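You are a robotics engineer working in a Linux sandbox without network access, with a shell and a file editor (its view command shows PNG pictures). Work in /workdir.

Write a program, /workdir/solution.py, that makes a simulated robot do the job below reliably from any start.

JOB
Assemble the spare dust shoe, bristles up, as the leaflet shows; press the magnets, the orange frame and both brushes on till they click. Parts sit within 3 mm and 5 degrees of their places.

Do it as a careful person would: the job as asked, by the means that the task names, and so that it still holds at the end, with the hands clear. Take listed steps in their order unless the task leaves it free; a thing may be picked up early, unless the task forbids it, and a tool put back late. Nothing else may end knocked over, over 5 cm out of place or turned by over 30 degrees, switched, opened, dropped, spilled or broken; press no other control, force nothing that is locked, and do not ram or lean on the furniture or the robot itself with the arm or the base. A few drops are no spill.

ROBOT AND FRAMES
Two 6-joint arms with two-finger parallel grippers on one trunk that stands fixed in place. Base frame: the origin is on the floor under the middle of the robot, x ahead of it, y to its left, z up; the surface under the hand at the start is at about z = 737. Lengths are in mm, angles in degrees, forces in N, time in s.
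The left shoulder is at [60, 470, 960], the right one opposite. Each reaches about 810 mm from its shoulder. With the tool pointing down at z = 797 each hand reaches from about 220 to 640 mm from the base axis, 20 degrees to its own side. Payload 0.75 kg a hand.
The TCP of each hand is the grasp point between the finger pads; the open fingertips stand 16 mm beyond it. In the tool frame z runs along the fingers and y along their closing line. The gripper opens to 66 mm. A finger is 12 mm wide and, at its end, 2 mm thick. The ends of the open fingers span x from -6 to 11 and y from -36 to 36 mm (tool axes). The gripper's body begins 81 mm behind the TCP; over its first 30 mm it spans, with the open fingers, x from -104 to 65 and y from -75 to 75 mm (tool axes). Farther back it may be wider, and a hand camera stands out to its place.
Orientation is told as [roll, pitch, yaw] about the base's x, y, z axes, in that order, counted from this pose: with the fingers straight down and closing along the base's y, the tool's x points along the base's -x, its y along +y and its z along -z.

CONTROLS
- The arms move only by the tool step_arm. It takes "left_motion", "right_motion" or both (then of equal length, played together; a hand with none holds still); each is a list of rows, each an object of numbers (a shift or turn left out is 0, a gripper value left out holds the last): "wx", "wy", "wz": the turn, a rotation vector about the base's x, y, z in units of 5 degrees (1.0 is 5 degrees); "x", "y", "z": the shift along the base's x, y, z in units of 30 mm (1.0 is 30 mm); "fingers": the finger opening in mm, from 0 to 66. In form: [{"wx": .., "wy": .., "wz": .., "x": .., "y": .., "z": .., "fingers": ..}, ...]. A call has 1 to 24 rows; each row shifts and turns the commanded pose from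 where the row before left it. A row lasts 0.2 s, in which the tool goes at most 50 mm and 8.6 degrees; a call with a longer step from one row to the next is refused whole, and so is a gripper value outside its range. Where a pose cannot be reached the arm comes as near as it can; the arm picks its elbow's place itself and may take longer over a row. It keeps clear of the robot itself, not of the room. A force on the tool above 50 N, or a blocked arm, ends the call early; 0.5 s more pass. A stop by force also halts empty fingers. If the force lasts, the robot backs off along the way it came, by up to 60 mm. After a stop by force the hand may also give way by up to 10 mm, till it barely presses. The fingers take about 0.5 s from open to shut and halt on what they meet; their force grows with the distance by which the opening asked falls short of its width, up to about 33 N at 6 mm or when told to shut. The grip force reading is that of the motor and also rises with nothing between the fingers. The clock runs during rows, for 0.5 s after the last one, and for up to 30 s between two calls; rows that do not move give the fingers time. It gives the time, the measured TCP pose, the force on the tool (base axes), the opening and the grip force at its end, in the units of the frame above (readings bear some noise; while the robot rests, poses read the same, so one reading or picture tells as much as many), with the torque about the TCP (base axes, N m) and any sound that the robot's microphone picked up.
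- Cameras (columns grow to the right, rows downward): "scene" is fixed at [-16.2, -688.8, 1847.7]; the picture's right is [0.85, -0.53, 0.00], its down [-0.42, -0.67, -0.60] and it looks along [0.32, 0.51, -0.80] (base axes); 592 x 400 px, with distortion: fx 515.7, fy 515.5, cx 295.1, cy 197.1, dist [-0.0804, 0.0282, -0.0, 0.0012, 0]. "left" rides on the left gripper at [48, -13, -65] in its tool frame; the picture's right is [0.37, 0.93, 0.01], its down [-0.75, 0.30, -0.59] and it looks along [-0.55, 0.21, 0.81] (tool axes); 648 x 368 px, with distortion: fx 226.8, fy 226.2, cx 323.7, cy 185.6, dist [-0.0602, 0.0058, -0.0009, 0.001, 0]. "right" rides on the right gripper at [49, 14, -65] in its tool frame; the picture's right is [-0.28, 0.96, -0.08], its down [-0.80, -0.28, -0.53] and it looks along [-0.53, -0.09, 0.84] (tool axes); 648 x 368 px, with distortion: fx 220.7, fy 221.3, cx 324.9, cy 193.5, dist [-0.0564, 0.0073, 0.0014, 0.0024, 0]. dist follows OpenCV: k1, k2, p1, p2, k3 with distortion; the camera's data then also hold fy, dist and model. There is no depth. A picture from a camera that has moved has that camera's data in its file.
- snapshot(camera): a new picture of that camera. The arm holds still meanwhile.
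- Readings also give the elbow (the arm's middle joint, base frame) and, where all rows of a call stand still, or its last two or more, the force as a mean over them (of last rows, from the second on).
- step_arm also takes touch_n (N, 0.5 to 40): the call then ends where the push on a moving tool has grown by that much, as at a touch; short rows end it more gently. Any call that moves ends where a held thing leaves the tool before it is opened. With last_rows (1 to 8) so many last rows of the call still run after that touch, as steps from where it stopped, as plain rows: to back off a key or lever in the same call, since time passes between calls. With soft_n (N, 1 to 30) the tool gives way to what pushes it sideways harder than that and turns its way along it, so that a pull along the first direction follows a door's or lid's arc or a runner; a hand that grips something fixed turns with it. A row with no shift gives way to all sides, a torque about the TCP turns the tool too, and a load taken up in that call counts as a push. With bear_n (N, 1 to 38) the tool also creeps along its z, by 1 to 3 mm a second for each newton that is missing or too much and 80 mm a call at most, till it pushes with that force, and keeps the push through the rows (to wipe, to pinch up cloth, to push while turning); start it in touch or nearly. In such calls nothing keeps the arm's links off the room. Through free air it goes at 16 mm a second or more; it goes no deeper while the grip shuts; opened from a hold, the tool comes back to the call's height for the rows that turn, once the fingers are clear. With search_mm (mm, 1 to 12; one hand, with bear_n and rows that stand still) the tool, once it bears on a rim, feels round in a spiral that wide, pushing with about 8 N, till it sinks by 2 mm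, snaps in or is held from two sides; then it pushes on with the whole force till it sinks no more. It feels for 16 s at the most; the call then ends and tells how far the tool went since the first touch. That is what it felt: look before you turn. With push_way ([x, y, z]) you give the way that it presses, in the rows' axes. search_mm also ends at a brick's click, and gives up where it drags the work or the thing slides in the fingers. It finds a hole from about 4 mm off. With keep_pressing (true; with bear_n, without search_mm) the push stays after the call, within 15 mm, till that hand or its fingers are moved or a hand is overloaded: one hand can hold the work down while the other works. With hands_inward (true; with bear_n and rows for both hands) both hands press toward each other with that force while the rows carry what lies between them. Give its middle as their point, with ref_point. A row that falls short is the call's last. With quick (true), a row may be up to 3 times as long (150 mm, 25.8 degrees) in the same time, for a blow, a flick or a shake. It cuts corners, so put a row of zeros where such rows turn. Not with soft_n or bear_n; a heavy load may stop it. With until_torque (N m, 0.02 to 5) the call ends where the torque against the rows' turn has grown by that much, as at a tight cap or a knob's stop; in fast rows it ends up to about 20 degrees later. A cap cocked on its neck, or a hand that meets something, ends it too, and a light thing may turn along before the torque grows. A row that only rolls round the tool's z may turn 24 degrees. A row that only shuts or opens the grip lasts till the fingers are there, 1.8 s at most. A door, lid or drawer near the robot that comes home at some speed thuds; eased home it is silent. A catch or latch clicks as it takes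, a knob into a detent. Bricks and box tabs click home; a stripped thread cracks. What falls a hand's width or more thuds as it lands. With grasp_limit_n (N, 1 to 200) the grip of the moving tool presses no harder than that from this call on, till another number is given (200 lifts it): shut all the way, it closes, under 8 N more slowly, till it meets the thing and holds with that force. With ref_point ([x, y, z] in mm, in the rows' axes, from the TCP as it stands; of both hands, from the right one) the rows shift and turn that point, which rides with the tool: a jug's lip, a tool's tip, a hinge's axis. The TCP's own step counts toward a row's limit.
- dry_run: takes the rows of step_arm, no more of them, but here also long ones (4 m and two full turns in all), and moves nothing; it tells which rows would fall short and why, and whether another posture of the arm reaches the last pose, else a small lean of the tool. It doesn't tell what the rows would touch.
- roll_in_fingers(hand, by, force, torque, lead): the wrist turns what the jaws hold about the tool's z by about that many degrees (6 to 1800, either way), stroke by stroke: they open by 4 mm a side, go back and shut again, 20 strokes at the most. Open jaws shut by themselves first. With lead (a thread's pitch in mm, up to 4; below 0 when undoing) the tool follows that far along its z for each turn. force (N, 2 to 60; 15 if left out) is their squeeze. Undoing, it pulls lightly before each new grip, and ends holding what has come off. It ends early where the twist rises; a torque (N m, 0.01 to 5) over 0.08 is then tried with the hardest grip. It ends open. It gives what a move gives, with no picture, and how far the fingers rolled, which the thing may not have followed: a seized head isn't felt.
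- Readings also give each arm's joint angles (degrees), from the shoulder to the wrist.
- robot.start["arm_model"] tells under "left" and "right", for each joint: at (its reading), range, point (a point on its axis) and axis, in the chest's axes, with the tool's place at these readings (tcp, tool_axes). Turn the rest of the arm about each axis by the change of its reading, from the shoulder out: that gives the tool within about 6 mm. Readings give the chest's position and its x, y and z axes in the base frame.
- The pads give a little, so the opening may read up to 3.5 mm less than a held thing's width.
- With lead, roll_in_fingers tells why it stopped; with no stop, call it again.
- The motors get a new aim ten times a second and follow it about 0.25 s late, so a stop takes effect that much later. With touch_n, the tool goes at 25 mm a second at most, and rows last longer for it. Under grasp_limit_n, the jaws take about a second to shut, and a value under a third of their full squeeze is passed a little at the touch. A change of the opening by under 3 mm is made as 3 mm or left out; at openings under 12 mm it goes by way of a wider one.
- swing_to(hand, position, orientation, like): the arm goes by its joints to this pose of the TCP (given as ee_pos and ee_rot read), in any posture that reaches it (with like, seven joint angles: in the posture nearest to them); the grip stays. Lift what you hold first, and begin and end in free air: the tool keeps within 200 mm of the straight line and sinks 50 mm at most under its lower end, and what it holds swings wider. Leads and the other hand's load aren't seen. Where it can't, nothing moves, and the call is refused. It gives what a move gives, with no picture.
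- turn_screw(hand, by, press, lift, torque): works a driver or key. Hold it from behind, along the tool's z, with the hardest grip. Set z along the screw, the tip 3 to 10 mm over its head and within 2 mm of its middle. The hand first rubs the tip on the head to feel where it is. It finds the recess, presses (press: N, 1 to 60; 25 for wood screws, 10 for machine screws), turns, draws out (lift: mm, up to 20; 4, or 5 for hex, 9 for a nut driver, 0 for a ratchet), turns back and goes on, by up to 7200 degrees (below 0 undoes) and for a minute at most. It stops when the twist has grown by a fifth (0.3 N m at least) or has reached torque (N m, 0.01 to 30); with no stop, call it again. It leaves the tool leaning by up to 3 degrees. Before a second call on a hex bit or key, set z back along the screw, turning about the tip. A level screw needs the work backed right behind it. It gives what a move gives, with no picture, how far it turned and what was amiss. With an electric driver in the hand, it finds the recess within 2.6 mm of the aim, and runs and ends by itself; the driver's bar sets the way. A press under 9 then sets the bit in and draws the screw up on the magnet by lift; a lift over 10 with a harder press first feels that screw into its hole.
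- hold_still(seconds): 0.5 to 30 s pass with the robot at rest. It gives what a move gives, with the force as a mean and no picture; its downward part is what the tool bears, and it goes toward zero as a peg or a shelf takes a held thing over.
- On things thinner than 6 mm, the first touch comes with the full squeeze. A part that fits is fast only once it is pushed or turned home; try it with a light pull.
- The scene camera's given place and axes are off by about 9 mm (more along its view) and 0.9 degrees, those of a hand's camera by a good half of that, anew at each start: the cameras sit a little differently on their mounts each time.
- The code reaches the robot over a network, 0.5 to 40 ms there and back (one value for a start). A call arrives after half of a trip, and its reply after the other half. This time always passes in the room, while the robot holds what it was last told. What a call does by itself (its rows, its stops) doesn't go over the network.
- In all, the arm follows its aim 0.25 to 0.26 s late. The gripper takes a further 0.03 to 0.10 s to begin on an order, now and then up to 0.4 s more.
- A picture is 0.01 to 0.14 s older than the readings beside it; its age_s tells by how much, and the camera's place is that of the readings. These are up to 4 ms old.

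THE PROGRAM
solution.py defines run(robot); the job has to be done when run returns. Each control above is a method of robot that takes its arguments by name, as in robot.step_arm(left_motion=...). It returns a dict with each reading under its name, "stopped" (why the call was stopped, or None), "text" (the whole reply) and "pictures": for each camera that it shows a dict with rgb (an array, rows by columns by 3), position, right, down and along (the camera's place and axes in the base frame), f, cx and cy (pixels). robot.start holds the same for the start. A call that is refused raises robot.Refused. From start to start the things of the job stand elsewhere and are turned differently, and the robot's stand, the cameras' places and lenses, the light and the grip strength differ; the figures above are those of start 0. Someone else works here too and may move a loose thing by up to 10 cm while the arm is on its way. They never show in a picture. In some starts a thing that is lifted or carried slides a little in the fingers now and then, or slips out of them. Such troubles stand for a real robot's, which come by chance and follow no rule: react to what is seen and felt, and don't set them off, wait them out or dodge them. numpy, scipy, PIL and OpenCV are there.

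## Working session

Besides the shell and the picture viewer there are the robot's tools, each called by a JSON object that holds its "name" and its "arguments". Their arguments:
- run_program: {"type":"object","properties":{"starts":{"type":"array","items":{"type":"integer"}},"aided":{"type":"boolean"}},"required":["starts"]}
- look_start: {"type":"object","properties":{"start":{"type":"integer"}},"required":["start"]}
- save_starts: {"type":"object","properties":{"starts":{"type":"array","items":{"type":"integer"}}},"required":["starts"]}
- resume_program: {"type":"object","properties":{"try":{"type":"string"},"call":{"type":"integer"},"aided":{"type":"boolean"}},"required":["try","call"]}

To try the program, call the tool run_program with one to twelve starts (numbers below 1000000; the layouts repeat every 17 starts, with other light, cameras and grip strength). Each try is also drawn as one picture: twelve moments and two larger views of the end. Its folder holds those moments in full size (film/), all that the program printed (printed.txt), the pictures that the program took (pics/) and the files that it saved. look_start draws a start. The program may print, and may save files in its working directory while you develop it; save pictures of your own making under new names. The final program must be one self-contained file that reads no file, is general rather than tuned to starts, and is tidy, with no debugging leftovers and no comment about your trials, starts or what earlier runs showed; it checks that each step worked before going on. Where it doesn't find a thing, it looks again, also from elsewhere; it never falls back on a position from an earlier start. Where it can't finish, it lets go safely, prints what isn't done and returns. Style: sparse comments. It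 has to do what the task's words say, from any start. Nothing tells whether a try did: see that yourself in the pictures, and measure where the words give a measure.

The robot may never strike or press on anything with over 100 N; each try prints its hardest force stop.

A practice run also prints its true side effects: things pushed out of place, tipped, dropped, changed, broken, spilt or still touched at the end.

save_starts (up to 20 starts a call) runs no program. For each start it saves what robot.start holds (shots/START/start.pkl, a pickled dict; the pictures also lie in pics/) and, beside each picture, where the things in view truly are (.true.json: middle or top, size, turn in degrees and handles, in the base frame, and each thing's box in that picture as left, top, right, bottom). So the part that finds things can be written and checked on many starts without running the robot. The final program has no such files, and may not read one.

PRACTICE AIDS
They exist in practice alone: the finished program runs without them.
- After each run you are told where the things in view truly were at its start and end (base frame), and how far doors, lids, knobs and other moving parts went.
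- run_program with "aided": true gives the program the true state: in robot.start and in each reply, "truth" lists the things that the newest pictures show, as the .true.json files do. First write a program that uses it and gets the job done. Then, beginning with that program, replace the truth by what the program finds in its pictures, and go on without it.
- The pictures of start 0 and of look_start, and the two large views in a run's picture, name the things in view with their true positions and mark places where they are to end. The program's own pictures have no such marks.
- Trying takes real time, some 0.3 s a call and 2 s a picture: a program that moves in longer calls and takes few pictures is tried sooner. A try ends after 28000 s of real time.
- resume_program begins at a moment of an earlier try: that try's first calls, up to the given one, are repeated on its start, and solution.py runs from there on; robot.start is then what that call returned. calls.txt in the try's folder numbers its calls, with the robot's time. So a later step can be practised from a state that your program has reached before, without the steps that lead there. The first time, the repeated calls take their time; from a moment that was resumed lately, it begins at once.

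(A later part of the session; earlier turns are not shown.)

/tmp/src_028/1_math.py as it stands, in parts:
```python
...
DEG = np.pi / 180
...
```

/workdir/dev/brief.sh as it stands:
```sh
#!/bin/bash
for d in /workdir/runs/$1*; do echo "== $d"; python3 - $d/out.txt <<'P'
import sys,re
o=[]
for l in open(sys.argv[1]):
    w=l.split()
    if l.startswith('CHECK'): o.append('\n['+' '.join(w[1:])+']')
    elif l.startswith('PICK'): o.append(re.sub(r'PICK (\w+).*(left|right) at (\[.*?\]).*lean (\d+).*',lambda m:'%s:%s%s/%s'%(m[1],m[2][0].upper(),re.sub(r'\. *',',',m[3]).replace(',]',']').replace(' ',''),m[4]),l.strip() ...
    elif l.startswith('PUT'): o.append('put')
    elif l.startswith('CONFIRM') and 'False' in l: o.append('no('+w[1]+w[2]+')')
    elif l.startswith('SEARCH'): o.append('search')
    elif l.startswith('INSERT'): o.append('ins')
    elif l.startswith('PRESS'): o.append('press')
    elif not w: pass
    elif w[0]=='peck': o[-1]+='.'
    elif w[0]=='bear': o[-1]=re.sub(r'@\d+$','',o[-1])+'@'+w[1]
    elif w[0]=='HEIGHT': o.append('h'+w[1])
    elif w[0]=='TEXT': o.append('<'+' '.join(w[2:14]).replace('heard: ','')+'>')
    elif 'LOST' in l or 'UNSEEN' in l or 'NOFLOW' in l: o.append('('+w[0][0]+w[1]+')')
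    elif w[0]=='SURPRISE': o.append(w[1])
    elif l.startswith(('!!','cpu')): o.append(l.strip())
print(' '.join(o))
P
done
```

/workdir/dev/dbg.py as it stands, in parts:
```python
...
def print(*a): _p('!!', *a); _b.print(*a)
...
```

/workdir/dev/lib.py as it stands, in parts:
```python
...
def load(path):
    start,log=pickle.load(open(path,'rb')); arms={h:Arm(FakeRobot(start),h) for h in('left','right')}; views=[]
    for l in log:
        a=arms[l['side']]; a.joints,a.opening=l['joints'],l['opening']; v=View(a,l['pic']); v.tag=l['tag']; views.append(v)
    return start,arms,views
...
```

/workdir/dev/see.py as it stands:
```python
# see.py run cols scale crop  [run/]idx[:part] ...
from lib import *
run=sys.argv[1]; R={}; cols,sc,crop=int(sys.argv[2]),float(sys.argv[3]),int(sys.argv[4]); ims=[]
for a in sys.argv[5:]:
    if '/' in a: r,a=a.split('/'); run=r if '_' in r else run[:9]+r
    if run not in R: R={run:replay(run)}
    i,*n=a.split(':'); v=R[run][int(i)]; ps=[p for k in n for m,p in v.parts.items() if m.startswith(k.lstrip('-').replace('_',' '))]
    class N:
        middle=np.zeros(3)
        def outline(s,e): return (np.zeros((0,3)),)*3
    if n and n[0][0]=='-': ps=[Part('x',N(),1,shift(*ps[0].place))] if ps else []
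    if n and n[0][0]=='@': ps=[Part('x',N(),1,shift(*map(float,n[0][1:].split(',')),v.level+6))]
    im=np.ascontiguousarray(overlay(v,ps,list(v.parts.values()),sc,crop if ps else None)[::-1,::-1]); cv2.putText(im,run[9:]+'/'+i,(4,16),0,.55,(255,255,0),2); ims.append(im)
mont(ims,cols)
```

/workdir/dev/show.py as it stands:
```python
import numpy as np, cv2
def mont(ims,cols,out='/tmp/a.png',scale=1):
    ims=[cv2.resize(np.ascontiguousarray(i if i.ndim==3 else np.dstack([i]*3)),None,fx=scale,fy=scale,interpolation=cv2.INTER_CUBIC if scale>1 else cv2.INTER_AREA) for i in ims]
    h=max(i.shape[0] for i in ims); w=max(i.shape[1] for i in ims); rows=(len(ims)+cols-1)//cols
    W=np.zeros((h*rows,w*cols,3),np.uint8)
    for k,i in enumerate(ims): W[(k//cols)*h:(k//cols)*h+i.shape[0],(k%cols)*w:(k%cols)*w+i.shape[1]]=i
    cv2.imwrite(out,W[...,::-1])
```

{"name": "run_program", "arguments": {"starts": [16,4,34,35,37,39,41,42,43,44,45,47], "aided": true}}

```text
start 16: the program did not end by itself; ended at 641 s after 353 calls; force stops 0; side effects: none; picture: runs/028_start16/film.png
truly, at the start (base frame, mm): dust shoe body middle [513.0, 18.0, 744.0], turned -100.0 degrees; spindle collar middle [391.0, 303.0, 747.0], turned 5.0 degrees; hose grille middle [400.0, -208.0, 747.0], turned 116.0 degrees; magnet plug middle [460.0, -216.0, 742.0], turned 87.0 degrees; brush frame middle [364.0, -77.0, 745.0], turned -107.0 degrees; wide brush middle [498.0, -143.0, 758.0], turned -114.0 degrees; narrow brush middle [441.0, 180.0, 758.0], turned 57.0 degrees; leaflet middle [681.0, 99.0, 870.0], turned -88.0 degrees; jog wheel middle [333.0, 445.0, 747.0], turned -73.0 degrees
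truly, at the end (base frame, mm): 
Trying again: the wide brush has moved.

start 4: the program did not end by itself; ended at 457 s after 238 calls; force stops 0; side effects: none; picture: runs/028_start4/film.png
truly, at the start (base frame, mm): dust shoe body middle [461.0, 158.0, 747.0], turned -78.0 degrees; spindle collar middle [274.0, 334.0, 750.0], turned 48.0 degrees; hose grille middle [321.0, -35.0, 749.0], turned -176.0 degrees; magnet plug middle [377.0, -17.0, 745.0], turned -13.0 degrees; magnet plug middle [377.0, -80.0, 745.0], turned 122.0 degrees; brush frame middle [317.0, 127.0, 747.0], turned -94.0 degrees; wide brush middle [421.0, 383.0, 761.0], turned 88.0 degrees; narrow brush middle [458.0, -68.0, 761.0], turned 162.0 degrees; selector knob middle [500.0, 500.0, 751.0], turned -46.0 degrees; selector knob middle [437.0, 524.0, 751.0], turned -105.0 degrees; crank handle middle [417.0, 574.0, 750.0], turned -124.0 degrees; jog wheel middle [271.0, 561.0, 751.0], turned -102.0 degrees; front shell middle [337.0, 650.0, 746.0], turned -89.0 degrees; leaflet middle [658.0, 130.0, 872.0], turned -83.0 degrees; leaflet middle [583.0, 767.0, 872.0], turned -83.0 degrees
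truly, at the end (base frame, mm): dust shoe body middle [409.0, 326.0, 747.0], turned 119.0 degrees; spindle collar middle [274.0, 334.0, 750.0], turned 48.0 degrees; hose grille middle [321.0, -35.0, 749.0], turned -176.0 degrees; magnet plug middle [430.0, 346.0, 756.0], turned -106.0 degrees; magnet plug middle [382.0, 319.0, 756.0], turned -48.0 degrees; brush frame middle [317.0, 127.0, 747.0], turned -94.0 degrees; wide brush middle [530.0, 419.0, 761.0], turned 96.0 degrees; narrow brush middle [458.0, -68.0, 761.0], turned 162.0 degrees; selector knob middle [437.0, 524.0, 751.0], turned -105.0 degrees; crank handle middle [417.0, 574.0, 750.0], turned -124.0 degrees; jog wheel middle [271.0, 561.0, 751.0], turned -102.0 degrees; leaflet middle [658.0, 130.0, 872.0], turned -83.0 degrees; front shell middle [337.0, 650.0, 746.0], turned -89.0 degrees; controller case middle [342.0, 749.0, 750.0], turned -83.0 degrees; leaflet middle [583.0, 767.0, 872.0], turned -83.0 degrees

start 34: the program ran to its end; ended at 1228 s after 704 calls; force stops 0; side effects: none; picture: runs/028_start34/film.png
truly, at the start (base frame, mm): dust shoe body middle [484.0, -35.0, 745.0], turned -109.0 degrees; spindle collar middle [277.0, 144.0, 748.0], turned 3.0 degrees; hose grille middle [321.0, -286.0, 747.0], turned 130.0 degrees; magnet plug middle [519.0, -182.0, 743.0], turned 121.0 degrees; magnet plug middle [684.0, -227.0, 743.0], turned 26.0 degrees; brush frame middle [360.0, -128.0, 745.0], turned -77.0 degrees; wide brush middle [369.0, 269.0, 759.0], turned -179.0 degrees; narrow brush middle [474.0, -237.0, 759.0], turned 93.0 degrees; jog wheel middle [367.0, 396.0, 748.0], turned -65.0 degrees; leaflet middle [662.0, 60.0, 869.0],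 turned -88.0 degrees; selector knob middle [470.0, 380.0, 749.0], turned -90.0 degrees; crank handle middle [392.0, 455.0, 748.0], turned -85.0 degrees; selector knob middle [475.0, 444.0, 749.0], turned -114.0 degrees
truly, at the end (base frame, mm): dust shoe body middle [392.0, 122.0, 745.0], turned -137.0 degrees; spindle collar middle [421.0, 149.0, 752.0], turned -149.0 degrees; hose grille middle [357.0, 89.0, 757.0], turned -1.0 degrees; magnet plug middle [406.0, 98.0, 754.0], turned -62.0 degrees; magnet plug middle [368.0, 138.0, 754.0], turned -39.0 degrees; brush frame middle [392.0, 122.0, 761.0], turned -137.0 degrees; wide brush middle [423.0, 151.0, 785.0], turned -137.0 degrees; narrow brush middle [357.0, 89.0, 785.0], turned -137.0 degrees; crank handle middle [392.0, 455.0, 748.0], turned -85.0 degrees; jog wheel middle [367.0, 396.0, 748.0], turned -65.0 degrees; front shell middle [448.0, 523.0, 744.0], turned -94.0 degrees; selector knob middle [475.0, 444.0, 749.0], turned -114.0 degrees; selector knob middle [470.0, 380.0, 749.0], turned -90.0 degrees; controller case middle [437.0, 648.0, 747.0], turned -73.0 degrees; circuit board middle [420.0, 726.0, 756.0], turned -88.0 degrees; wheel encoder middle [337.0, 808.0, 754.0], turned -88.0 degrees
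Trying again: the right hand lost its hold.
Trying again: the right hand lost its hold.
Trying again: the left hand lost its hold.
Trying again: the right hand lost its hold.
The dust shoe is assembled.

start 35: the program ran to its end; ended at 923 s after 527 calls; force stops 0; side effects: none; picture: runs/028_start35/film.png
truly, at the start (base frame, mm): dust shoe body middle [450.0, 79.0, 741.0], turned -91.0 degrees; spindle collar middle [362.0, 233.0, 744.0], turned -103.0 degrees; hose grille middle [422.0, -123.0, 744.0], turned 21.0 degrees; magnet plug middle [394.0, -57.0, 740.0], turned -61.0 degrees; magnet plug middle [442.0, -77.0, 740.0], turned 155.0 degrees; brush frame middle [324.0, 57.0, 742.0], turned -100.0 degrees; wide brush middle [328.0, -127.0, 756.0], turned -169.0 degrees; narrow brush middle [495.0, 342.0, 756.0], turned 9.0 degrees; leaflet middle [656.0, -1.0, 866.0], turned -101.0 degrees
truly, at the end (base frame, mm): dust shoe body middle [409.0, 326.0, 741.0], turned -25.0 degrees; spindle collar middle [374.0, 342.0, 748.0], turned -48.0 degrees; hose grille middle [452.0, 305.0, 754.0], turned -24.0 degrees; magnet plug middle [426.0, 348.0, 751.0], turned -25.0 degrees; magnet plug middle [403.0, 298.0, 751.0], turned -142.0 degrees; brush frame middle [409.0, 326.0, 758.0], turned -25.0 degrees; wide brush middle [371.0, 343.0, 781.0], turned -25.0 degrees; narrow brush middle [452.0, 305.0, 781.0], turned -25.0 degrees; jog wheel middle [392.0, 496.0, 746.0], turned -57.0 degrees; crank handle middle [456.0, 460.0, 745.0], turned -147.0 degrees; front shell middle [487.0, 587.0, 741.0], turned -107.0 degrees; selector knob middle [531.0, 486.0, 746.0], turned -79.0 degrees; selector knob middle [593.0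, 415.0, 746.0], turned -56.0 degrees; controller case middle [487.0, 708.0, 744.0], turned -94.0 degrees
Trying again: something stands on the free table.
The dust shoe is assembled.

start 37: the program ran to its end; ended at 939 s after 537 calls; force stops 0; side effects: none; picture: runs/028_start37/film.png
truly, at the start (base frame, mm): dust shoe body middle [556.0, 84.0, 748.0], turned -80.0 degrees; spindle collar middle [479.0, 392.0, 751.0], turned 176.0 degrees; hose grille middle [446.0, -109.0, 751.0], turned -82.0 degrees; magnet plug middle [622.0, -97.0, 746.0], turned -36.0 degrees; magnet plug middle [352.0, -5.0, 746.0], turned -103.0 degrees; brush frame middle [405.0, 101.0, 749.0], turned -86.0 degrees; wide brush middle [539.0, 261.0, 762.0], turned -110.0 degrees; narrow brush middle [537.0, -84.0, 762.0], turned -84.0 degrees; leaflet middle [760.0, 162.0, 873.0], turned -91.0 degrees; jog wheel middle [493.0, 547.0, 751.0], turned -81.0 degrees; selector knob middle [578.0, 507.0, 751.0], turned -71.0 degrees
truly, at the end (base frame, mm): dust shoe body middle [471.0, 380.0, 748.0], turned -168.0 degrees; spindle collar middle [509.0, 388.0, 755.0], turned -172.0 degrees; hose grille middle [424.0, 370.0, 760.0], turned 12.0 degrees; magnet plug middle [459.0, 405.0, 757.0], turned -125.0 degrees; magnet plug middle [470.0, 352.0, 757.0], turned 156.0 degrees; brush frame middle [471.0, 380.0, 764.0], turned -168.0 degrees; wide brush middle [512.0, 389.0, 788.0], turned -168.0 degrees; narrow brush middle [424.0, 370.0, 788.0], turned -168.0 degrees; jog wheel middle [493.0, 547.0, 751.0], turned -81.0 degrees; selector knob middle [578.0, 507.0, 751.0], turned -71.0 degrees; front shell middle [528.0, 641.0, 747.0], turned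 -96.0 degrees; crank handle middle [577.0, 572.0, 751.0], turned -143.0 degrees; controller case middle [483.0, 757.0, 750.0], turned -83.0 degrees
The dust shoe is assembled.

start 39: the program ran to its end; ended at 1240 s after 735 calls; force stops 0; side effects: none; picture: runs/028_start39/film.png
truly, at the start (base frame, mm): dust shoe body middle [576.0, 57.0, 746.0], turned -88.0 degrees; spindle collar middle [570.0, 340.0, 749.0], turned -16.0 degrees; hose grille middle [434.0, -20.0, 748.0], turned 64.0 degrees; magnet plug middle [354.0, -135.0, 744.0], turned 19.0 degrees; magnet plug middle [491.0, -193.0, 744.0], turned 160.0 degrees; brush frame middle [426.0, 120.0, 747.0], turned 100.0 degrees; wide brush middle [541.0, -93.0, 760.0], turned 135.0 degrees; narrow brush middle [416.0, 319.0, 760.0], turned 113.0 degrees
truly, at the end (base frame, mm): dust shoe body middle [460.0, 429.0, 746.0], turned 175.0 degrees; spindle collar middle [497.0, 426.0, 753.0], turned 27.0 degrees; hose grille middle [415.0, 432.0, 760.0], turned 179.0 degrees; magnet plug middle [452.0, 403.0, 755.0], turned -45.0 degrees; magnet plug middle [456.0, 455.0, 755.0], turned -93.0 degrees; brush frame middle [426.0, 120.0, 747.0], turned 100.0 degrees; wide brush middle [541.0, -93.0, 760.0], turned 135.0 degrees; narrow brush middle [416.0, 319.0, 760.0], turned 113.0 degrees; jog wheel middle [432.0, 556.0, 750.0], turned -147.0 degrees; selector knob middle [598.0, 490.0, 751.0], turned -137.0 degrees; front shell middle [551.0, 625.0, 746.0], turned -93.0 degrees; selector knob middle [655.0, 438.0, 751.0], turned -107.0 degrees
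Trying again: the grille is not home.
Trying again: the fingers missed the grille.
Trying again: the fingers missed the grille.
Trying again: the fingers missed the grille.
Trying again: the fingers missed the grille.
Trying again: the fingers missed the grille.
Trying again: the grille is not to be found.
Trying again: the grille is not to be found.
Trying again: the fingers missed the grille.
Trying again: the fingers missed the grille.
Stopped: the fingers missed the grille. Not fitted: frame, wide brush, narrow brush, grille.

start 41: the program ran to its end; ended at 929 s after 530 calls; force stops 0; side effects: none; picture: runs/028_start41/film.png
truly, at the start (base frame, mm): dust shoe body middle [496.0, 67.0, 738.0], turned -124.0 degrees; spindle collar middle [351.0, -148.0, 741.0], turned 66.0 degrees; hose grille middle [333.0, 257.0, 741.0], turned 145.0 degrees; magnet plug middle [291.0, -102.0, 736.0], turned -11.0 degrees; magnet plug middle [264.0, -7.0, 736.0], turned -145.0 degrees; brush frame middle [347.0, 28.0, 739.0], turned 96.0 degrees; wide brush middle [489.0, -164.0, 752.0], turned 34.0 degrees; narrow brush middle [456.0, 268.0, 752.0], turned 44.0 degrees; leaflet middle [699.0, 63.0, 863.0], turned -93.0 degrees
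truly, at the end (base frame, mm): dust shoe body middle [386.0, 377.0, 738.0], turned 44.0 degrees; spindle collar middle [358.0, 350.0, 745.0], turned -68.0 degrees; hose grille middle [421.0, 410.0, 750.0], turned 179.0 degrees; magnet plug middle [371.0, 402.0, 748.0], turned -154.0 degrees; magnet plug middle [410.0, 362.0, 748.0], turned -27.0 degrees; brush frame middle [386.0, 377.0, 755.0], turned 43.0 degrees; wide brush middle [355.0, 348.0, 778.0], turned 43.0 degrees; narrow brush middle [421.0, 411.0, 778.0], turned 43.0 degrees; jog wheel middle [343.0, 547.0, 742.0], turned -134.0 degrees; crank handle middle [423.0, 528.0, 741.0], turned -80.0 degrees; selector knob middle [533.0, 511.0, 742.0], turned -65.0 degrees; front shell middle [493.0, 610.0, 737.0], turned -94.0 degrees; selector knob middle [550.0, 401.0, 742.0], turned -114.0 degrees; controller case middle [472.0, 732.0, 741.0], turned -111.0 degrees
Trying again: the left hand lost its hold.
The dust shoe is assembled.

start 42: the program ran to its end; ended at 841 s after 482 calls; force stops 0; side effects: none; picture: runs/028_start42/film.png
truly, at the start (base frame, mm): dust shoe body middle [479.0, -9.0, 752.0], turned -87.0 degrees; spindle collar middle [316.0, 250.0, 755.0], turned -132.0 degrees; hose grille middle [363.0, -242.0, 754.0], turned -166.0 degrees; magnet plug middle [389.0, -189.0, 750.0], turned 64.0 degrees; magnet plug middle [447.0, -139.0, 750.0], turned 176.0 degrees; brush frame middle [357.0, 78.0, 752.0], turned 90.0 degrees; wide brush middle [394.0, 307.0, 766.0], turned 89.0 degrees; narrow brush middle [462.0, -226.0, 766.0], turned 118.0 degrees; leaflet middle [687.0, -30.0, 876.0], turned -83.0 degrees; jog wheel middle [329.0, 451.0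, 755.0], turned -105.0 degrees; selector knob middle [559.0, 378.0, 755.0], turned -127.0 degrees; selector knob middle [558.0, 426.0, 755.0], turned -92.0 degrees
truly, at the end (base frame, mm): dust shoe body middle [460.0, 234.0, 752.0], turned -86.0 degrees; spindle collar middle [457.0, 273.0, 759.0], turned -44.0 degrees; hose grille middle [463.0, 186.0, 764.0], turned -42.0 degrees; magnet plug middle [488.0, 229.0, 761.0], turned -129.0 degrees; magnet plug middle [433.0, 226.0, 761.0], turned 116.0 degrees; brush frame middle [460.0, 234.0, 768.0], turned -86.0 degrees; wide brush middle [458.0, 276.0, 792.0], turned -86.0 degrees; narrow brush middle [463.0, 185.0, 792.0], turned -86.0 degrees; front shell middle [429.0, 530.0, 750.0], turned -90.0 degrees; controller case middle [440.0, 663.0, 754.0], turned -105.0 degrees; selector knob middle [558.0, 426.0, 755.0], turned -92.0 degrees; selector knob middle [559.0, 378.0, 755.0], turned -127.0 degrees; circuit board middle [445.0, 745.0, 762.0], turned -88.0 degrees
The dust shoe is assembled.

start 43: the program ran to its end; ended at 897 s after 505 calls; force stops 0; side effects: none; picture: runs/028_start43/film.png
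truly, at the start (base frame, mm): dust shoe body middle [475.0, 80.0, 757.0], turned 74.0 degrees; spindle collar middle [322.0, 297.0, 760.0], turned 85.0 degrees; hose grille middle [340.0, -166.0, 760.0], turned 20.0 degrees; magnet plug middle [440.0, -190.0, 755.0], turned -59.0 degrees; magnet plug middle [391.0, -172.0, 755.0], turned 130.0 degrees; brush frame middle [341.0, 132.0, 758.0], turned 76.0 degrees; wide brush middle [459.0, 297.0, 771.0], turned -73.0 degrees; narrow brush middle [399.0, -105.0, 771.0], turned -88.0 degrees; leaflet middle [710.0, 29.0, 882.0], turned -91.0 degrees; selector knob middle [495.0, 459.0, 761.0], turned -48.0 degrees
truly, at the end (base frame, mm): dust shoe body middle [463.0, 250.0, 757.0], turned 90.0 degrees; spindle collar middle [463.0, 212.0, 764.0], turned -53.0 degrees; hose grille middle [463.0, 297.0, 769.0], turned 0.0 degrees; magnet plug middle [436.0, 256.0, 766.0], turned -21.0 degrees; magnet plug middle [490.0, 256.0, 766.0], turned -72.0 degrees; brush frame middle [463.0, 250.0, 773.0], turned 90.0 degrees; wide brush middle [463.0, 209.0, 796.0], turned 90.0 degrees; narrow brush middle [463.0, 298.0, 796.0], turned 90.0 degrees; jog wheel middle [353.0, 516.0, 761.0], turned -108.0 degrees; crank handle middle [465.0, 489.0, 760.0], turned -74.0 degrees; selector knob middle [495.0, 459.0, 761.0], turned -48.0 degrees; front shell middle [465.0, 625.0, 756.0], turned -93.0 degrees; selector knob middle [555.0, 556.0, 761.0], turned -104.0 degrees; controller case middle [450.0, 727.0, 760.0], turned -86.0 degrees
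Trying again: the narrow brush has moved.
The dust shoe is assembled.

start 44: the program did not end by itself; ended at 144 s after 60 calls; force stops 0; side effects: none; picture: runs/028_start44/film.png
truly, at the start (base frame, mm): dust shoe body middle [359.0, 104.0, 743.0], turned -107.0 degrees; spindle collar middle [236.0, 240.0, 746.0], turned -77.0 degrees; hose grille middle [259.0, -147.0, 745.0], turned -49.0 degrees; magnet plug middle [390.0, -95.0, 741.0], turned -43.0 degrees; magnet plug middle [341.0, -227.0, 741.0], turned -32.0 degrees; brush frame middle [241.0, -8.0, 743.0], turned 106.0 degrees; wide brush middle [422.0, -155.0, 756.0], turned -81.0 degrees; narrow brush middle [351.0, 263.0, 756.0], turned 103.0 degrees; leaflet middle [584.0, 57.0, 868.0], turned -84.0 degrees; selector knob middle [416.0, 402.0, 747.0], turned -62.0 degrees; jog wheel middle [257.0, 428.0, 746.0], turned -118.0 degrees
truly, at the end (base frame, mm): dust shoe body middle [359.0, 104.0, 743.0], turned -107.0 degrees; spindle collar middle [236.0, 240.0, 746.0], turned -77.0 degrees; hose grille middle [259.0, -147.0, 745.0], turned -49.0 degrees; magnet plug middle [390.0, -95.0, 741.0], turned -43.0 degrees; magnet plug middle [341.0, -227.0, 741.0], turned -32.0 degrees; brush frame middle [241.0, -8.0, 743.0], turned 106.0 degrees; wide brush middle [422.0, -155.0, 756.0], turned -81.0 degrees; narrow brush middle [351.0, 263.0, 756.0], turned 103.0 degrees; leaflet middle [584.0, 57.0, 868.0], turned -84.0 degrees; crank handle middle [321.0, 451.0, 746.0], turned -81.0 degrees; selector knob middle [330.0, 502.0, 747.0], turned -113.0 degrees; jog wheel middle [257.0, 428.0, 746.0], turned -118.0 degrees; front shell middle [292.0,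 560.0, 742.0], turned -65.0 degrees; controller case middle [227.0, 648.0, 745.0], turned -71.0 degrees; leaflet middle [507.0, 695.0, 868.0], turned -83.0 degrees; circuit board middle [263.0, 766.0, 753.0], turned -83.0 degrees

start 45: the program ran to its end; ended at 945 s after 548 calls; force stops 0; side effects: none; picture: runs/028_start45/film.png
truly, at the start (base frame, mm): dust shoe body middle [551.0, 54.0, 740.0], turned -96.0 degrees; spindle collar middle [373.0, 322.0, 743.0], turned 55.0 degrees; hose grille middle [378.0, -188.0, 742.0], turned 95.0 degrees; magnet plug middle [423.0, -51.0, 738.0], turned 163.0 degrees; magnet plug middle [442.0, -115.0, 738.0], turned -118.0 degrees; brush frame middle [398.0, 71.0, 740.0], turned -101.0 degrees; wide brush middle [529.0, 317.0, 754.0], turned 59.0 degrees; narrow brush middle [568.0, -120.0, 754.0], turned 85.0 degrees; crank handle middle [485.0, 468.0, 742.0], turned -101.0 degrees; selector knob middle [574.0, 466.0, 743.0], turned -75.0 degrees; jog wheel middle [421.0, 528.0, 743.0], turned -55.0 degrees; leaflet middle [762.0, 158.0, 865.0], turned -90.0 degrees; selector knob middle [598.0, 514.0, 743.0], turned -82.0 degrees
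truly, at the end (base frame, mm): dust shoe body middle [500.0, 275.0, 740.0], turned -137.0 degrees; spindle collar middle [528.0, 302.0, 747.0], turned 102.0 degrees; hose grille middle [465.0, 243.0, 752.0], turned 43.0 degrees; magnet plug middle [514.0, 251.0, 749.0], turned -145.0 degrees; magnet plug middle [476.0, 291.0, 749.0], turned -165.0 degrees; brush frame middle [500.0, 276.0, 756.0], turned -137.0 degrees; wide brush middle [530.0, 304.0, 780.0], turned -137.0 degrees; narrow brush middle [464.0, 242.0, 780.0], turned -137.0 degrees; jog wheel middle [421.0, 528.0, 743.0], turned -55.0 degrees; crank handle middle [485.0, 468.0, 742.0], turned -101.0 degrees; selector knob middle [574.0, 466.0, 743.0], turned -75.0 degrees; front shell middle [547.0, 601.0, 738.0], turned -78.0 degrees; selector knob middle [598.0, 514.0, 743.0], turned -82.0 degrees; controller case middle [465.0, 729.0, 742.0], turned -103.0 degrees
Trying again: something stands on the free table.
The dust shoe is assembled.

start 47: the program ran to its end; ended at 1871 s after 1097 calls; force stops 0; side effects: none; picture: runs/028_start47/film.png
truly, at the start (base frame, mm): dust shoe body middle [539.0, 24.0, 756.0], turned -94.0 degrees; spindle collar middle [364.0, 215.0, 759.0], turned -12.0 degrees; hose grille middle [522.0, -249.0, 759.0], turned 70.0 degrees; magnet plug middle [584.0, -116.0, 754.0], turned 118.0 degrees; magnet plug middle [441.0, -88.0, 754.0], turned 14.0 degrees; brush frame middle [362.0, 73.0, 757.0], turned -3.0 degrees; wide brush middle [507.0, 206.0, 770.0], turned -90.0 degrees; narrow brush middle [471.0, -168.0, 770.0], turned 7.0 degrees; jog wheel middle [348.0, 416.0, 759.0], turned -112.0 degrees; leaflet middle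 [724.0, -25.0, 881.0], turned -91.0 degrees
truly, at the end (base frame, mm): dust shoe body middle [564.0, -3.0, 756.0], turned 56.0 degrees; spindle collar middle [541.0, -35.0, 763.0], turned -36.0 degrees; hose grille middle [590.0, 37.0, 768.0], turned 12.0 degrees; magnet plug middle [544.0, 18.0, 766.0], turned 90.0 degrees; magnet plug middle [590.0, -13.0, 766.0], turned 21.0 degrees; brush frame middle [564.0, -3.0, 772.0], turned 55.0 degrees; wide brush middle [456.0, -7.0, 795.0], turned 116.0 degrees; narrow brush middle [471.0, -168.0, 770.0], turned 7.0 degrees; jog wheel middle [348.0, 416.0, 759.0], turned -112.0 degrees; crank handle middle [459.0, 483.0, 758.0], turned -96.0 degrees; front shell middle [456.0, 556.0, 754.0], turned -92.0 degrees; selector knob middle [528.0, 437.0, 759.0], turned -110.0 degrees; controller case middle [470.0, 660.0, 758.0], turned -89.0 degrees; selector knob middle [595.0, 411.0, 759.0], turned -43.0 degrees; circuit board middle [462.0, 766.0, 765.0], turned -83.0 degrees; wheel encoder middle [388.0, 831.0, 764.0], turned -88.0 degrees
Trying again: the fingers missed the body.
Trying again: the left hand met something.
Trying again: the second magnet is not where it was.
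Trying again: the frame has moved.
Trying again: the wide brush is not home.
Trying again: the wide brush has moved.
Trying again: the wide brush is not home.
Trying again: something stands on the free table.
Trying again: the left hand met something.
Trying again: something stands on the free table.
Trying again: the fingers missed the wide brush.
Trying again: no free way for the left hand.
Trying again: the wide brush is not to be found.
Trying again: the wide brush is not to be found.
Stopped: the wide brush is not to be found. Not fitted: wide brush, narrow brush.
```

```bash
cd /workdir; free -m; nproc; for s in 16 4 44; do ls runs/028_start$s | tr '\n' ' '; echo; tail -3 runs/028_start$s/calls.txt | cut -c1-200; tail -5 runs/028_start$s/printed.txt; done; dmesg 2>/dev/null | tail -8; ps aux --sort=-rss | head -5 | cut -c1-200
```

```text
               total        used        free      shared  buff/cache   available
Mem:            3983         361        3366          13         487        3621
Swap:              0           0           0
2
calls.txt cp_108_recover.z cp_248_secondmagnet.z cp_316_collar.z cp_353_grille.z cp_81_firstmagnet.z film film.png pics printed.txt solution.py 
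351 637.5 s step_arm
352 638.8 s step_arm
353 640.9 s step_arm
Trying again: the wide brush has moved.
calls.txt cp_191_secondmagnet.z cp_238_collar.z cp_78_firstmagnet.z film film.png pics printed.txt solution.py 
236 453.2 s step_arm
237 454.5 s step_arm
238 456.7 s step_arm
calls.txt film film.png pics printed.txt solution.py 
58 143.2 s step_arm
59 144.3 s hold_still
60 144.3 s snapshot
USER       PID %CPU %MEM    VSZ   RSS TTY      STAT START   TIME COMMAND
root         1  0.4  0.3  65932 13924 ?        S<Ll Jan04   2:06 /process_api --firecracker-init --addr 0.0.0.0:2024 --max-ws-buffer-size 32768 --block-local-connections --log-vsock-port 5002 --contro
agent     8255  0.0  0.1   7112  4216 ?        R    05:15   0:00 ps aux --sort=-rss
agent      450  0.0  0.0   6364  3596 ?        Ss   Jan04   0:00 bash /dev/fd/3
```

```bash
cd /workdir && dev/brief.sh 028_start47 | cut -c1-420; sed -n '/CHECKPOINT grille/,$p' runs/028_start39/out.txt | cut -c1-140 | head -60
```

```text
== /workdir/runs/028_start47

[first magnet 77 level 745.5 scale 0.983] body:L[533,25]/12 (t#23) <left hand out of reach, approached as far as the arm can:> !! Trying again: the fingers missed the body. 
[recover 94] body:L[523,37]/24 put first:R[578,-116]/18 put first:L[441,-24]/44 !! Trying again: the left hand met something. 
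[recover 174] first:R[442,-27]/9 put first:L[387,-108]/44 put first:L[492,123]/0 ins. <snap>@8 
[second magnet 274] second:L[435,-88]/39 put second:L[456,420]/0 (t#63) !! Trying again: the second magnet is not where it was. 
[recover 297] second:L[455,407]/0 ins. <snap>@8 
[collar 349] collar:L[358,215]/0 ins.@8 press@8 h1.0 
[grille 392] grille:R[516,-248]/0 put grille:L[366,-9]/0 ins.@8 press@8 h0.6 
[frame 458] frame:L[356,72]/0 ins.@8 press (t#96) (t#96) (t#97) (t#97)@40 h8.2 press (t#98) (t#98) (t#99) (t#99)@40 h5.0 press (t#100) (t#100) #100 !! Trying again: the frame has moved. 
[recover 533] press@24 <snap>@30 h0.4 
[wide brush 574] wide:L[501,204]/0 ins.@8 press (t#115) (t#115) (t#115) (t#116) (t#116) (t#116) h-inf !! Trying again: the wide brush is not home. 
[recover 628] no(#124wide) no(#124wide) wide:L[405,269]/0 (h#134) put wide:L[408,156]/0 ins....@8 press (t#141) (t#141) (t#141) #141 !! Trying again: the wide brush has moved. 
[recover 736] press h-inf !! Trying again: the wide brush is not home. 
[recover 765] wide:L[425,257]/0 (h#159) put #160 !! Trying again: something stands on the free table. put (h#162) !! Trying again: the left hand met something. put <left hand out of reach, approached as far as the arm can:> 
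[recover 825] no(#171frame) wide:R[440,-1]/0 #174 !! Trying again: something stands on the free table. 
[recover 862] wide:R[441,-0]/0 !! Trying again: the fingers missed the wide brush. 
[recover 898] no(#189wide) no(#189wide) no(#189wide) no(#196wide) no(#196wide) !! Trying again: no free way for the left hand. 
[recover 945] no(#203wide) no(#203wide) no(#210wide) no(#210wide) search search no(#212wide) search search search no(#215wide) search search search !! Trying again: the wide brush is not to be found. 
[recover 1021] no(#225wide) no(#225wide) no(#232wide) no(#232wide) search search search search search search search search !! Trying again: the wide brush is not to be found. !! Stopped: the wide brush is not to be found. Not fitted: wide brush, narrow brush. cpu 176
CHECKPOINT grille 244 
PICK grille left at [430. -14.] grip [ 1. -0. 10.] lean 12 call 244
   track #48 grille  [  0.28  -0.5  -13.76] share 1.00 n 40 
   track #49 grille  [-0.36  0.25 -0.09] share 1.00 n 38 
   settle x1 [-0.13  0.85  0.11 -0.    0.22  0.34]
   width 11.1 closed 10.8 lifted 10.8
INSERT grille call 254
   track #50 body  [0.34 0.62 0.6 ] share 0.93 n 62 
   track #51 body  [-0.06  0.04 -0.14] share 0.87 n 69 
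   settle x1 [ 0.45  0.08 -0.33 -0.25  0.03 -0.14]
   peck [ 2.94  0.47 -1.28  0.04 -0.46 -0.1 ] F 12
   peck [ 1.31  0.42 -2.42  0.   -0.52  0.09] F 9
   peck [ 0.42  0.13 -3.28  0.12 -0.2  -0.06] F 8
   peck [ 0.16  1.71 -3.4   0.12 -0.29  0.03] F 9
   bear 8 [  0.41  -0.99 -10.15   0.03  -0.37  -0.53] F 12 open 10.8
PRESS grille 0.0 call 274
   track #52 body  [ 0.65  1.01 -0.77] share 0.91 n 116 
   track #53 body  [-0.29  0.16  0.05] share 0.90 n 80 
   settle x2 [-0.14 -0.1  -0.02  0.07 -0.08  0.08]
   HEIGHT -inf
!! Trying again: the grille is not home.
CHECKPOINT recover 290 
CONFIRM #60 body [462. 432.] True Body [452.5 431.9 752.2] dz 0.0 tilt 0.0
CONFIRM #61 grille [418. 435.] False Grille
CONFIRM #62 grille [690. 528.] False Grille
CONFIRM #63 grille [423. 559.] True Grille [410.7 556.4 787.9] dz 46.0 tilt 34.4
PICK grille left at [411. 556.] grip [-1.  0. 11.] lean 24 call 322
   track #64 grille  [-4.21 -2.62 12.9 ] share 0.57 n 23 
   track #65 grille  LOST share 0.46 n 16 
   settle x4 [-0.57 -0.68  0.15  0.04  0.27  0.16]
   width 11.1 closed 10.8 lifted 23.0
!! Trying again: the fingers missed the grille.
CHECKPOINT recover 338 
CONFIRM #72 grille [410. 554.] True Grille [415.3 545.7 788. ] dz 46.3 tilt 37.4
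PICK grille left at [415. 546.] grip [0. 0. 9.] lean 0 call 361
   track #73 grille  LOST share 0.28 n 11 
   track #74 grille  LOST share 0.00 n 0 
   settle x2 [ 0.95  0.21  0.6  -0.01 -0.01 -0.17]
   width 11.1 closed 10.8 lifted 23.0
!! Trying again: the fingers missed the grille.
CHECKPOINT recover 375 
CONFIRM #81 grille [417. 548.] True Grille [418.  543.2 786.9] dz 45.3 tilt 39.6
PICK grille left at [418. 543.] grip [0. 0. 9.] lean 0 call 398
   track #82 grille  [-5.79  1.59 -4.05] share 0.57 n 23 
   track #83 grille  LOST share 0.29 n 9 
   settle x1 [ 0.78  0.06  0.12 -0.07  0.03  0.07]
   width 11.1 closed 10.8 lifted 23.0
!! Trying again: the fingers missed the grille.
CHECKPOINT recover 411 
CONFIRM #90 grille [414. 548.] True Grille [410.  549.8 786.4] dz 44.8 tilt 39.9
PICK grille left at [410. 550.] grip [-0.  0. 10.] lean 12 call 434
   track #91 grille  LOST share 0.33 n 13 
   track #92 grille  LOST share 0.00 n 0 
   settle x2 [ 0.46  1.19  0.14 -0.06 -0.24  0.03]
   width 11.1 closed 10.8 lifted 23.0
!! Trying again: the fingers missed the grille.
CHECKPOINT recover 448 
CONFIRM #99 grille [413. 552.] True Grille [410.1 551.7 786. ] dz 44.3 tilt 38.1
PICK grille left at [410. 552.] grip [-0.  0. 10.] lean 12 call 471
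   track #100 grille  LOST share 0.28 n 11 
```

```bash
cd /workdir && sed -n '1,/CHECKPOINT recover 174/p' runs/028_start47/out.txt | cut -c1-140; sed -n '/CHECKPOINT frame/,/CHECKPOINT recover 628/p' runs/028_start47/out.txt | cut -c1-140 | grep -v "bear [123]"; cd dev; rm -f /tmp/a.png; python3 see.py 028_start47 2 1 0 22:body 23:body 96:frame 115:frame
```

```text
CONFIRM #14 body [533.  25.] True Body [533.4  25.  761.3] dz 0.0 tilt 0.0
CONFIRM #15 frame [356.  73.] True Frame [355.8  72.4 749.5] dz 0.0 tilt 0.0
CONFIRM #16 wide brush [501. 203.] True Brush [500.7 204.2 749.5] dz 0.0 tilt 0.0
CONFIRM #17 narrow brush [ 468. -167.] True Brush [ 468.  -167.2  749.5] dz 0.0 tilt 0.0
CONFIRM #18 collar [358. 215.] True Collar [357.5 214.9 756.4] dz 0.0 tilt 0.0
CONFIRM #19 grille [ 516. -248.] True Grille [ 515.8 -248.3  751.4] dz 0.0 tilt 0.0
CONFIRM #20 first magnet [ 577. -115.] True LyingMagnet [ 578.6 -115.6  751.4] dz 0.0 tilt 0.0
CONFIRM #21 second magnet [435. -88.] True LyingMagnet [435.3 -88.  751.4] dz 0.0 tilt 0.0
CHECKPOINT first magnet 77 level 745.5 scale 0.983
PICK body left at [533.  25.] grip [ 11. -38.   6.] lean 12 call 77
   track #22 body  [-0.45  0.24 -0.02] share 1.00 n 141 
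   track #23 body  LOST share 0.04 n 4 
   settle x4 [ 3.56 -0.9  11.13 -0.47 -0.28  0.05]
   TEXT t=210 left hand out of reach, approached as far as the arm can: row 1 (row 1: the arm can't take that pose from this posture; short 
   width 22.6 closed 0.0 lifted 35.1
!! Trying again: the fingers missed the body.
CHECKPOINT recover 94 
CONFIRM #30 body [533.  25.] True Body [523.4  37.4 761.3] dz 0.0 tilt 0.0
CONFIRM #31 first magnet [ 579. -116.] True LyingMagnet [ 578.1 -115.5  751.4] dz 0.0 tilt 0.0
CONFIRM #32 second magnet [435. -88.] True LyingMagnet [435.5 -88.4 751.4] dz 0.0 tilt 0.0
PICK body left at [523.  37.] grip [48.  1.  7.] lean 24 call 122
   track #33 body  [0.03 0.74 0.09] share 1.00 n 194 
   track #34 body  [-0.24 -0.27 -0.06] share 0.99 n 165 
   settle x4 [ 2.09  0.51  1.23  0.14 -0.1   0.13]
   held #35 [ 1.97 -0.31  0.1  -0.21  0.01  0.13]
   width 39.3 closed 40.3 lifted 40.3
PUT body [459. 330.] 18
   held #36 [-0.01 -0.   -0.    0.02 -0.03 -0.02]
PICK first magnet right at [ 578. -116.] grip [ 1. -0.  3.] lean 18 call 147
   track #37 first magnet Lying [ 0.75 -0.08  3.  ] share 0.90 n 0 
   track #38 first magnet Lying [ 0.29  0.14 -9.  ] share 0.94 n 0 
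   settle x1 [ 0.17  0.62  0.09 -0.    0.26  0.1 ]
   width 11.8 closed 10.5 lifted 10.5
PUT first magnet [441. -24.] 4
PICK first magnet left at [441. -24.] grip [-0.  0.  5.] lean 44 call 166
   track #40 first magnet Lying [  1.04  -3.29 -15.  ] share 0.92 n 0 
   width 11.8 closed 40.3 lifted 27.9
!! Trying again: the left hand met something.
CHECKPOINT recover 174 
CHECKPOINT frame 458 
PICK frame left at [356.  72.] grip [46. 32.  1.] lean 0 call 458
   track #91 frame  [-0.38  0.19  0.04] share 0.99 n 218 
   track #92 frame  [-0.13 -0.13 -0.28] share 0.75 n 163 
   settle x3 [-0.54  0.3  -0.2  -0.22  0.02  0.05]
   held #93 [-0.02 -0.02 -0.54 -0.06 -0.17 -0.36]
   width 28.5 closed 27.3 lifted 27.3
INSERT frame call 472
   held #94 [-0.11 -0.04  0.19 -0.21  0.08 -0.08]
   track #94 body  [2.91 2.23 0.09] share 0.99 n 66 
   held #95 [ 0.05  0.06 -0.03  0.1  -0.03  0.01]
   track #95 body  [-0.22  0.23 -0.09] share 0.96 n 67 
   settle x3 [ 0.22  0.08 -0.99  0.1   0.06 -0.12]
   peck [ 0.61 -0.13 -5.44 -0.13  0.02 -0.14] F 3
   bear 8 [  9.3   -1.05 -11.67   0.11  -3.24   0.45] F 15 open 27.3
PRESS frame 44 call 487
   track #96 frame  LOST share 0.42 n 79 
   track #96 body  LOST share 0.14 n 4 
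   track #97 frame  LOST share 0.27 n 63 
   track #97 body  LOST share 0.00 n 0 
   settle x4 [ 0.4  -2.52  0.74  0.21  0.04 -0.4 ]
   bear 8 [-0.45 -4.73 -2.1  -3.75  1.58 -2.45] F 15 open 65.9
   bear 40 [ -9.56  -5.77   3.25 -15.69   8.14 -15.23] F 45 open 64.5
   HEIGHT 8.2
PRESS frame 38 call 508
   track #98 frame  LOST share 0.30 n 54 
   track #98 body  LOST share 0.31 n 20 
   track #99 frame  LOST share 0.26 n 55 
   track #99 body  LOST share 0.42 n 22 
   settle x4 [-2.85 -3.38 -2.67  0.32  0.41 -0.34]
   bear 8 [-1.72 -8.62 -2.78 -2.64  0.78 -3.18] F 15 open 65.9
   bear 40 [-16.62 -13.62   0.01  -9.26   5.29 -19.2 ] F 45 open 65.1
   HEIGHT 5.0
PRESS frame 50 call 528
   track #100 frame  LOST share 0.02 n 3 
   track #100 body  LOST share 0.05 n 4 
   SURPRISE #100 the frame has moved
!! Trying again: the frame has moved.
CHECKPOINT recover 533 
CONFIRM #107 frame [466. 340.] True Frame [451.2 314.  765.2] dz 15.7 tilt 0.0
PRESS frame 44 call 556
   track #108 frame  [0.73 0.3  0.06] share 0.74 n 121 
   track #109 frame  [ 0.09  0.25 -0.33] share 0.67 n 149 
   settle x4 [-1.95 -2.18 -0.32 -0.54  0.43  0.38]
   bear 8 [ 3.31  1.2  -2.96 -0.06 -1.06 -1.52] F 9 open 65.9
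   TEXT t=1000 heard: snap
   HEIGHT 0.4
CHECKPOINT wide brush 574 
PICK wide brush left at [501. 204.] grip [-33.  33.   1.] lean 0 call 574
   track #110 wide brush  [ 0.22 -0.21  0.08] share 0.59 n 62 
   track #111 wide brush  [-0.23  0.1   0.07] share 0.58 n 66 
   settle x2 [-0.39 -0.58 -0.33  0.37 -0.09  0.28]
   held #112 [-0.26  0.37 -0.29  0.96  0.07 -1.22]
   width 9.8 closed 8.4 lifted 8.4
INSERT wide brush call 587
   held #113 [-0.11 -0.11 -0.01  0.09 -0.1  -0.12] flow
   track #113 frame  [-2.32 -2.29 -1.96] share 0.83 n 81 
   held #114 [ 0.09  0.05  0.01 -0.02  0.09 -0.04] flow
   track #114 frame  [ 0.25  0.24 -0.09] share 0.90 n 73 
   settle x4 [-0.05  0.02  0.14  0.09 -0.1  -0.44]
   peck [-0.03 -0.79 -5.05  0.25 -0.22 -0.04] F 4
   bear 8 [ 0.23 -8.35 -1.44 -3.45 -4.51 -1.91] F 18 open 8.4
PRESS wide brush -7 call 604
   track #115 frame  LOST share 0.48 n 61 
   track #115 body  LOST share 0.37 n 26 
   track #115 wide brush  LOST share 0.33 n 39 
   track #116 frame  LOST share 0.48 n 77 
   track #116 body  LOST share 0.25 n 13 
   track #116 wide brush  LOST share 0.22 n 26 
   settle x2 [ 0.01 -0.11 -0.5   0.2  -0.01  0.14]
   HEIGHT -inf
!! Trying again: the wide brush is not home.
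CHECKPOINT recover 628 
```

View /tmp/a.png

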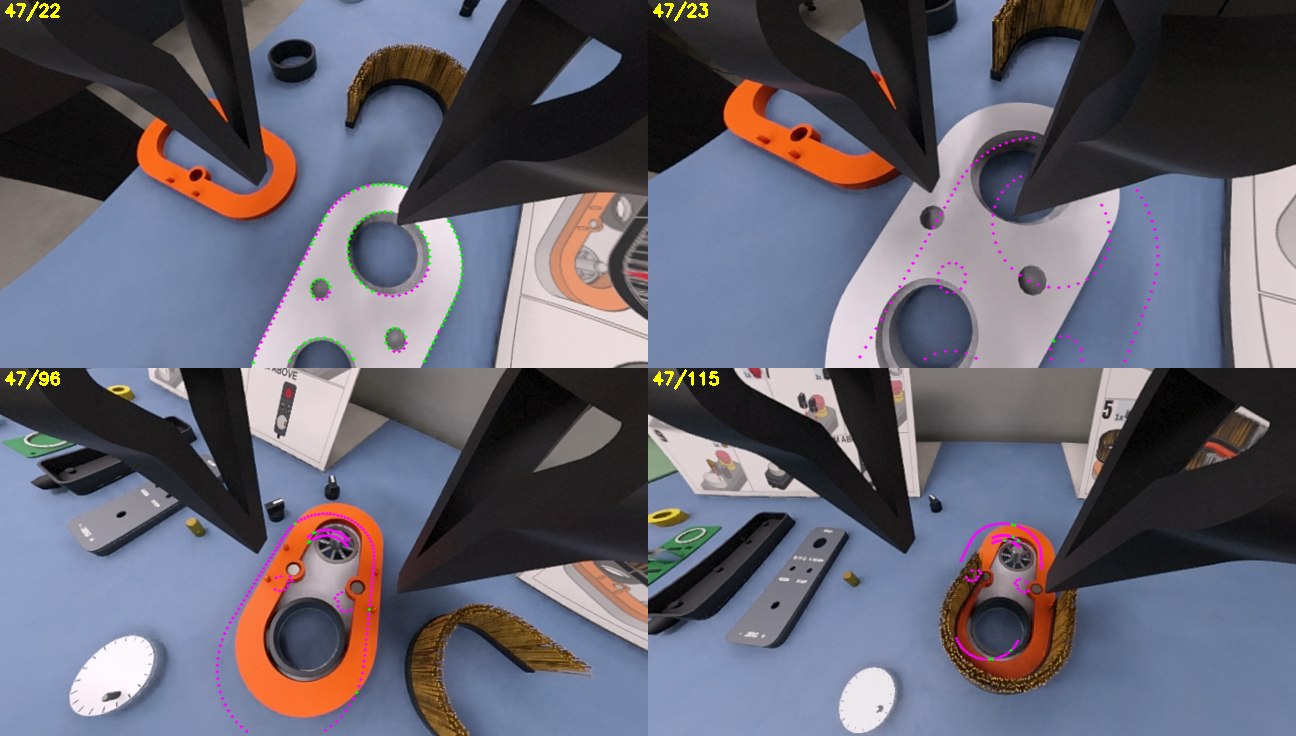

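```bash
cd /workdir/dev && grep -h "out of reach" ../runs/*/out.txt ../runs/*/printed.txt | cut -c1-260 | sort | uniq -c | sort -rn | head -8; grep -l "out of reach" ../runs/*/out.txt | tr '\n' ' '; python3 - <<'E'
from lib import *
M=pickle.load(open('/workdir/runs/028_start47/moves.pkl','rb'))
for m in M:
    if m['side']=='left' and (76<m['call']<100 or 120<m['call']<130 or m['call'] in (300,301,480,481,482,483)):
        print(m['call'],(m['aim']/DEG).round(1),((m['aim']-m['q'])/DEG).round(1),(m['lead'][:,0]/DEG).round(1))
E
```

```text
      1    TEXT t=210 left hand out of reach, approached as far as the arm can: row 1 (row 1: the arm can't take that pose from this posture; short by 0
      1    TEXT t=1380 left hand out of reach, approached as far as the arm can: row 1 (row 1: the arm can't take that pose from this posture; short by 0
../runs/028_start47/out.txt 79 [ -40.9   48.6   54.    -7.3   64.2 -140.6] [ 0.2 -0.4 -1.6 -0.2  0.6 -0.6] [ 0.1 -0.9 -0.6  0.1  0.2 -0.5]
82 [ -41.    54.5   52.8   -7.8   59.3 -139.5] [ 0.  -0.5 -1.3 -0.3  0.2 -0.2] [ 0.4 -1.  -1.2 -0.1  0.6 -0.3]
85 [ -41.1   55.6   53.8   -7.9   58.  -139.4] [-0.  -0.3 -0.3 -0.   0.1 -0.1] [ 0.3 -1.  -1.1 -0.1  0.5 -0.4]
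86 [ -41.1   56.4   54.1   -7.9   57.  -139.2] [-0.3  0.3  0.2 -0.1  0.1  0.3] [ 0.3 -1.  -0.9 -0.1  0.4 -0.4]
87 [ -41.2   57.    53.3   -7.8   58.3 -138.9] [-0.4  0.6  0.  -0.1  0.1  0.3] [ 0.3 -1.  -0.9 -0.1  0.4 -0.4]
88 [ -41.3   57.    53.7   -7.8   58.1 -138.9] [-0.4  0.6  0.4 -0.1 -0.1  0.5] [ 0.3 -1.  -0.9 -0.1  0.4 -0.4]
89 [ -41.4   56.9   54.    -7.8   57.9 -138.8] [-0.5  0.8  0.2  0.1  0.2  0.2] [ 0.3 -1.  -0.9 -0.1  0.4 -0.4]
90 [ -41.4   56.9   54.    -7.8   57.9 -138.8] [0.1 0.8 0.3 0.1 0.2 0.2] [ 0.3 -1.  -0.9 -0.1  0.4 -0.4]
91 [ -41.4   56.9   54.    -7.8   57.9 -138.8] [0.1 0.8 0.4 0.1 0.  0.2] [ 0.3 -1.  -0.9 -0.1  0.4 -0.4]
92 [ -41.4   48.8   48.6   -7.2   67.7 -141.1] [ 0.   0.5 -6.8  0.6  6.2 -0.9] [ 0.3 -1.  -0.9 -0.1  0.4 -0.4]
93 [ -41.4   48.8   48.6   -7.2   67.7 -141.1] [ 0.   0.6 -6.8  0.6  6.1 -0.9] [ 0.3 -0.5 -1.2  0.2  0.8 -0.5]
94 [ -41.4   46.6   52.7   -7.2   64.4 -141.3] [ 0.   0.1 -5.5  0.6  5.6 -0.9] [ 0.3 -0.5 -1.2  0.2  0.8 -0.5]
95 [-52.2  -8.3 113.3   1.3  72.6 -37.8] [-2.  -2.   0.6  3.2 -0.9 -2.5] [ 0.3 -0.2 -1.5  0.3  1.1 -0.5]
98 [-38.6   6.9  94.2   2.2  74.9 -24.6] [-0.9 -1.5  0.4  2.6 -1.9 -1.7] [-0.6 -1.1 -0.7  1.2  0.3 -1.2]
125 [-52.4  48.9  54.1  23.2  54.4 123.9] [ 1.  -1.1 -1.1 -4.1 -0.2  3.9] [-1.3 -2.4  0.6  2.2 -1.6 -2.1]
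128 [-50.   57.4  48.9  22.1  52.  124.7] [ 1.3 -1.1 -1.3 -4.6  0.3  4. ] [-0.4 -1.5 -0.3  1.3 -0.7 -1.2]
301 [-39.6   6.2  95.9   3.2  72.7 -24.5] [-0.8 -1.3  0.6  2.8 -2.1 -1.7] [-1.6 -2.5  1.   1.2 -1.9 -1.2]
480 [-13.1  28.2 104.1  -3.4  46.  153.4] [ 1.4  0.6 -2.  -4.1  2.5  4.1] [ 1.6 -0.3 -1.7 -3.   0.1  3.7]
481 [-13.1  28.  104.2  -3.3  46.1 153.4] [ 1.4  0.5 -2.  -4.4  2.3  4.1] [ 1.6 -0.3 -1.7 -3.   0.1  3.7]
482 [-13.1  29.  104.4  -3.3  44.9 153.4] [ 1.3  0.6 -1.9 -4.1  2.3  3.8] [ 1.6 -0.3 -1.7 -3.   0.1  3.7]
483 [-13.1  29.7 105.2  -3.3  41.7 153.4] [ 1.5  1.1 -1.6 -4.4  1.7  4.8] [ 1.6 -0.3 -1.7 -3.   0.1  3.7]
```

```bash
cd /workdir && cat > /tmp/t.py <<'E'

def run(robot):
    np.set_printoptions(precision=2, suppress=True)
    print([l for l in robot.start['text'].splitlines() if not l.startswith(('left_','right_','chest'))])
    def show(tag, r): print(tag, r['left_ee_pos'], r['left_ee_rot'], r['left_contact_force'], [l[:150] for l in r['text'].splitlines() if not l.startswith(('left_','right_','chest','left j','right j'))])
    r = robot.hold_still(seconds=0.5); show('still', r)
    p, o = list(r['left_ee_pos']), list(r['left_ee_rot'])
    for dz in (0, 0, 20, 0):
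        try:
            r = robot.swing_to(hand='left', position=[p[0], p[1], p[2] + dz], orientation=o, like=list(r['left_joint angles'])); show('swing %d' % dz, r)
        except robot.Refused as e: print('refused', e)
    for z in (1, -1):
        r = robot.step_arm(left_motion=[{'z': z}, {'z': 0}]); show('step', r)
E
cp /tmp/t.py solution.py; sed -i '1i import numpy as np' solution.py
```

```text
(no output)
```

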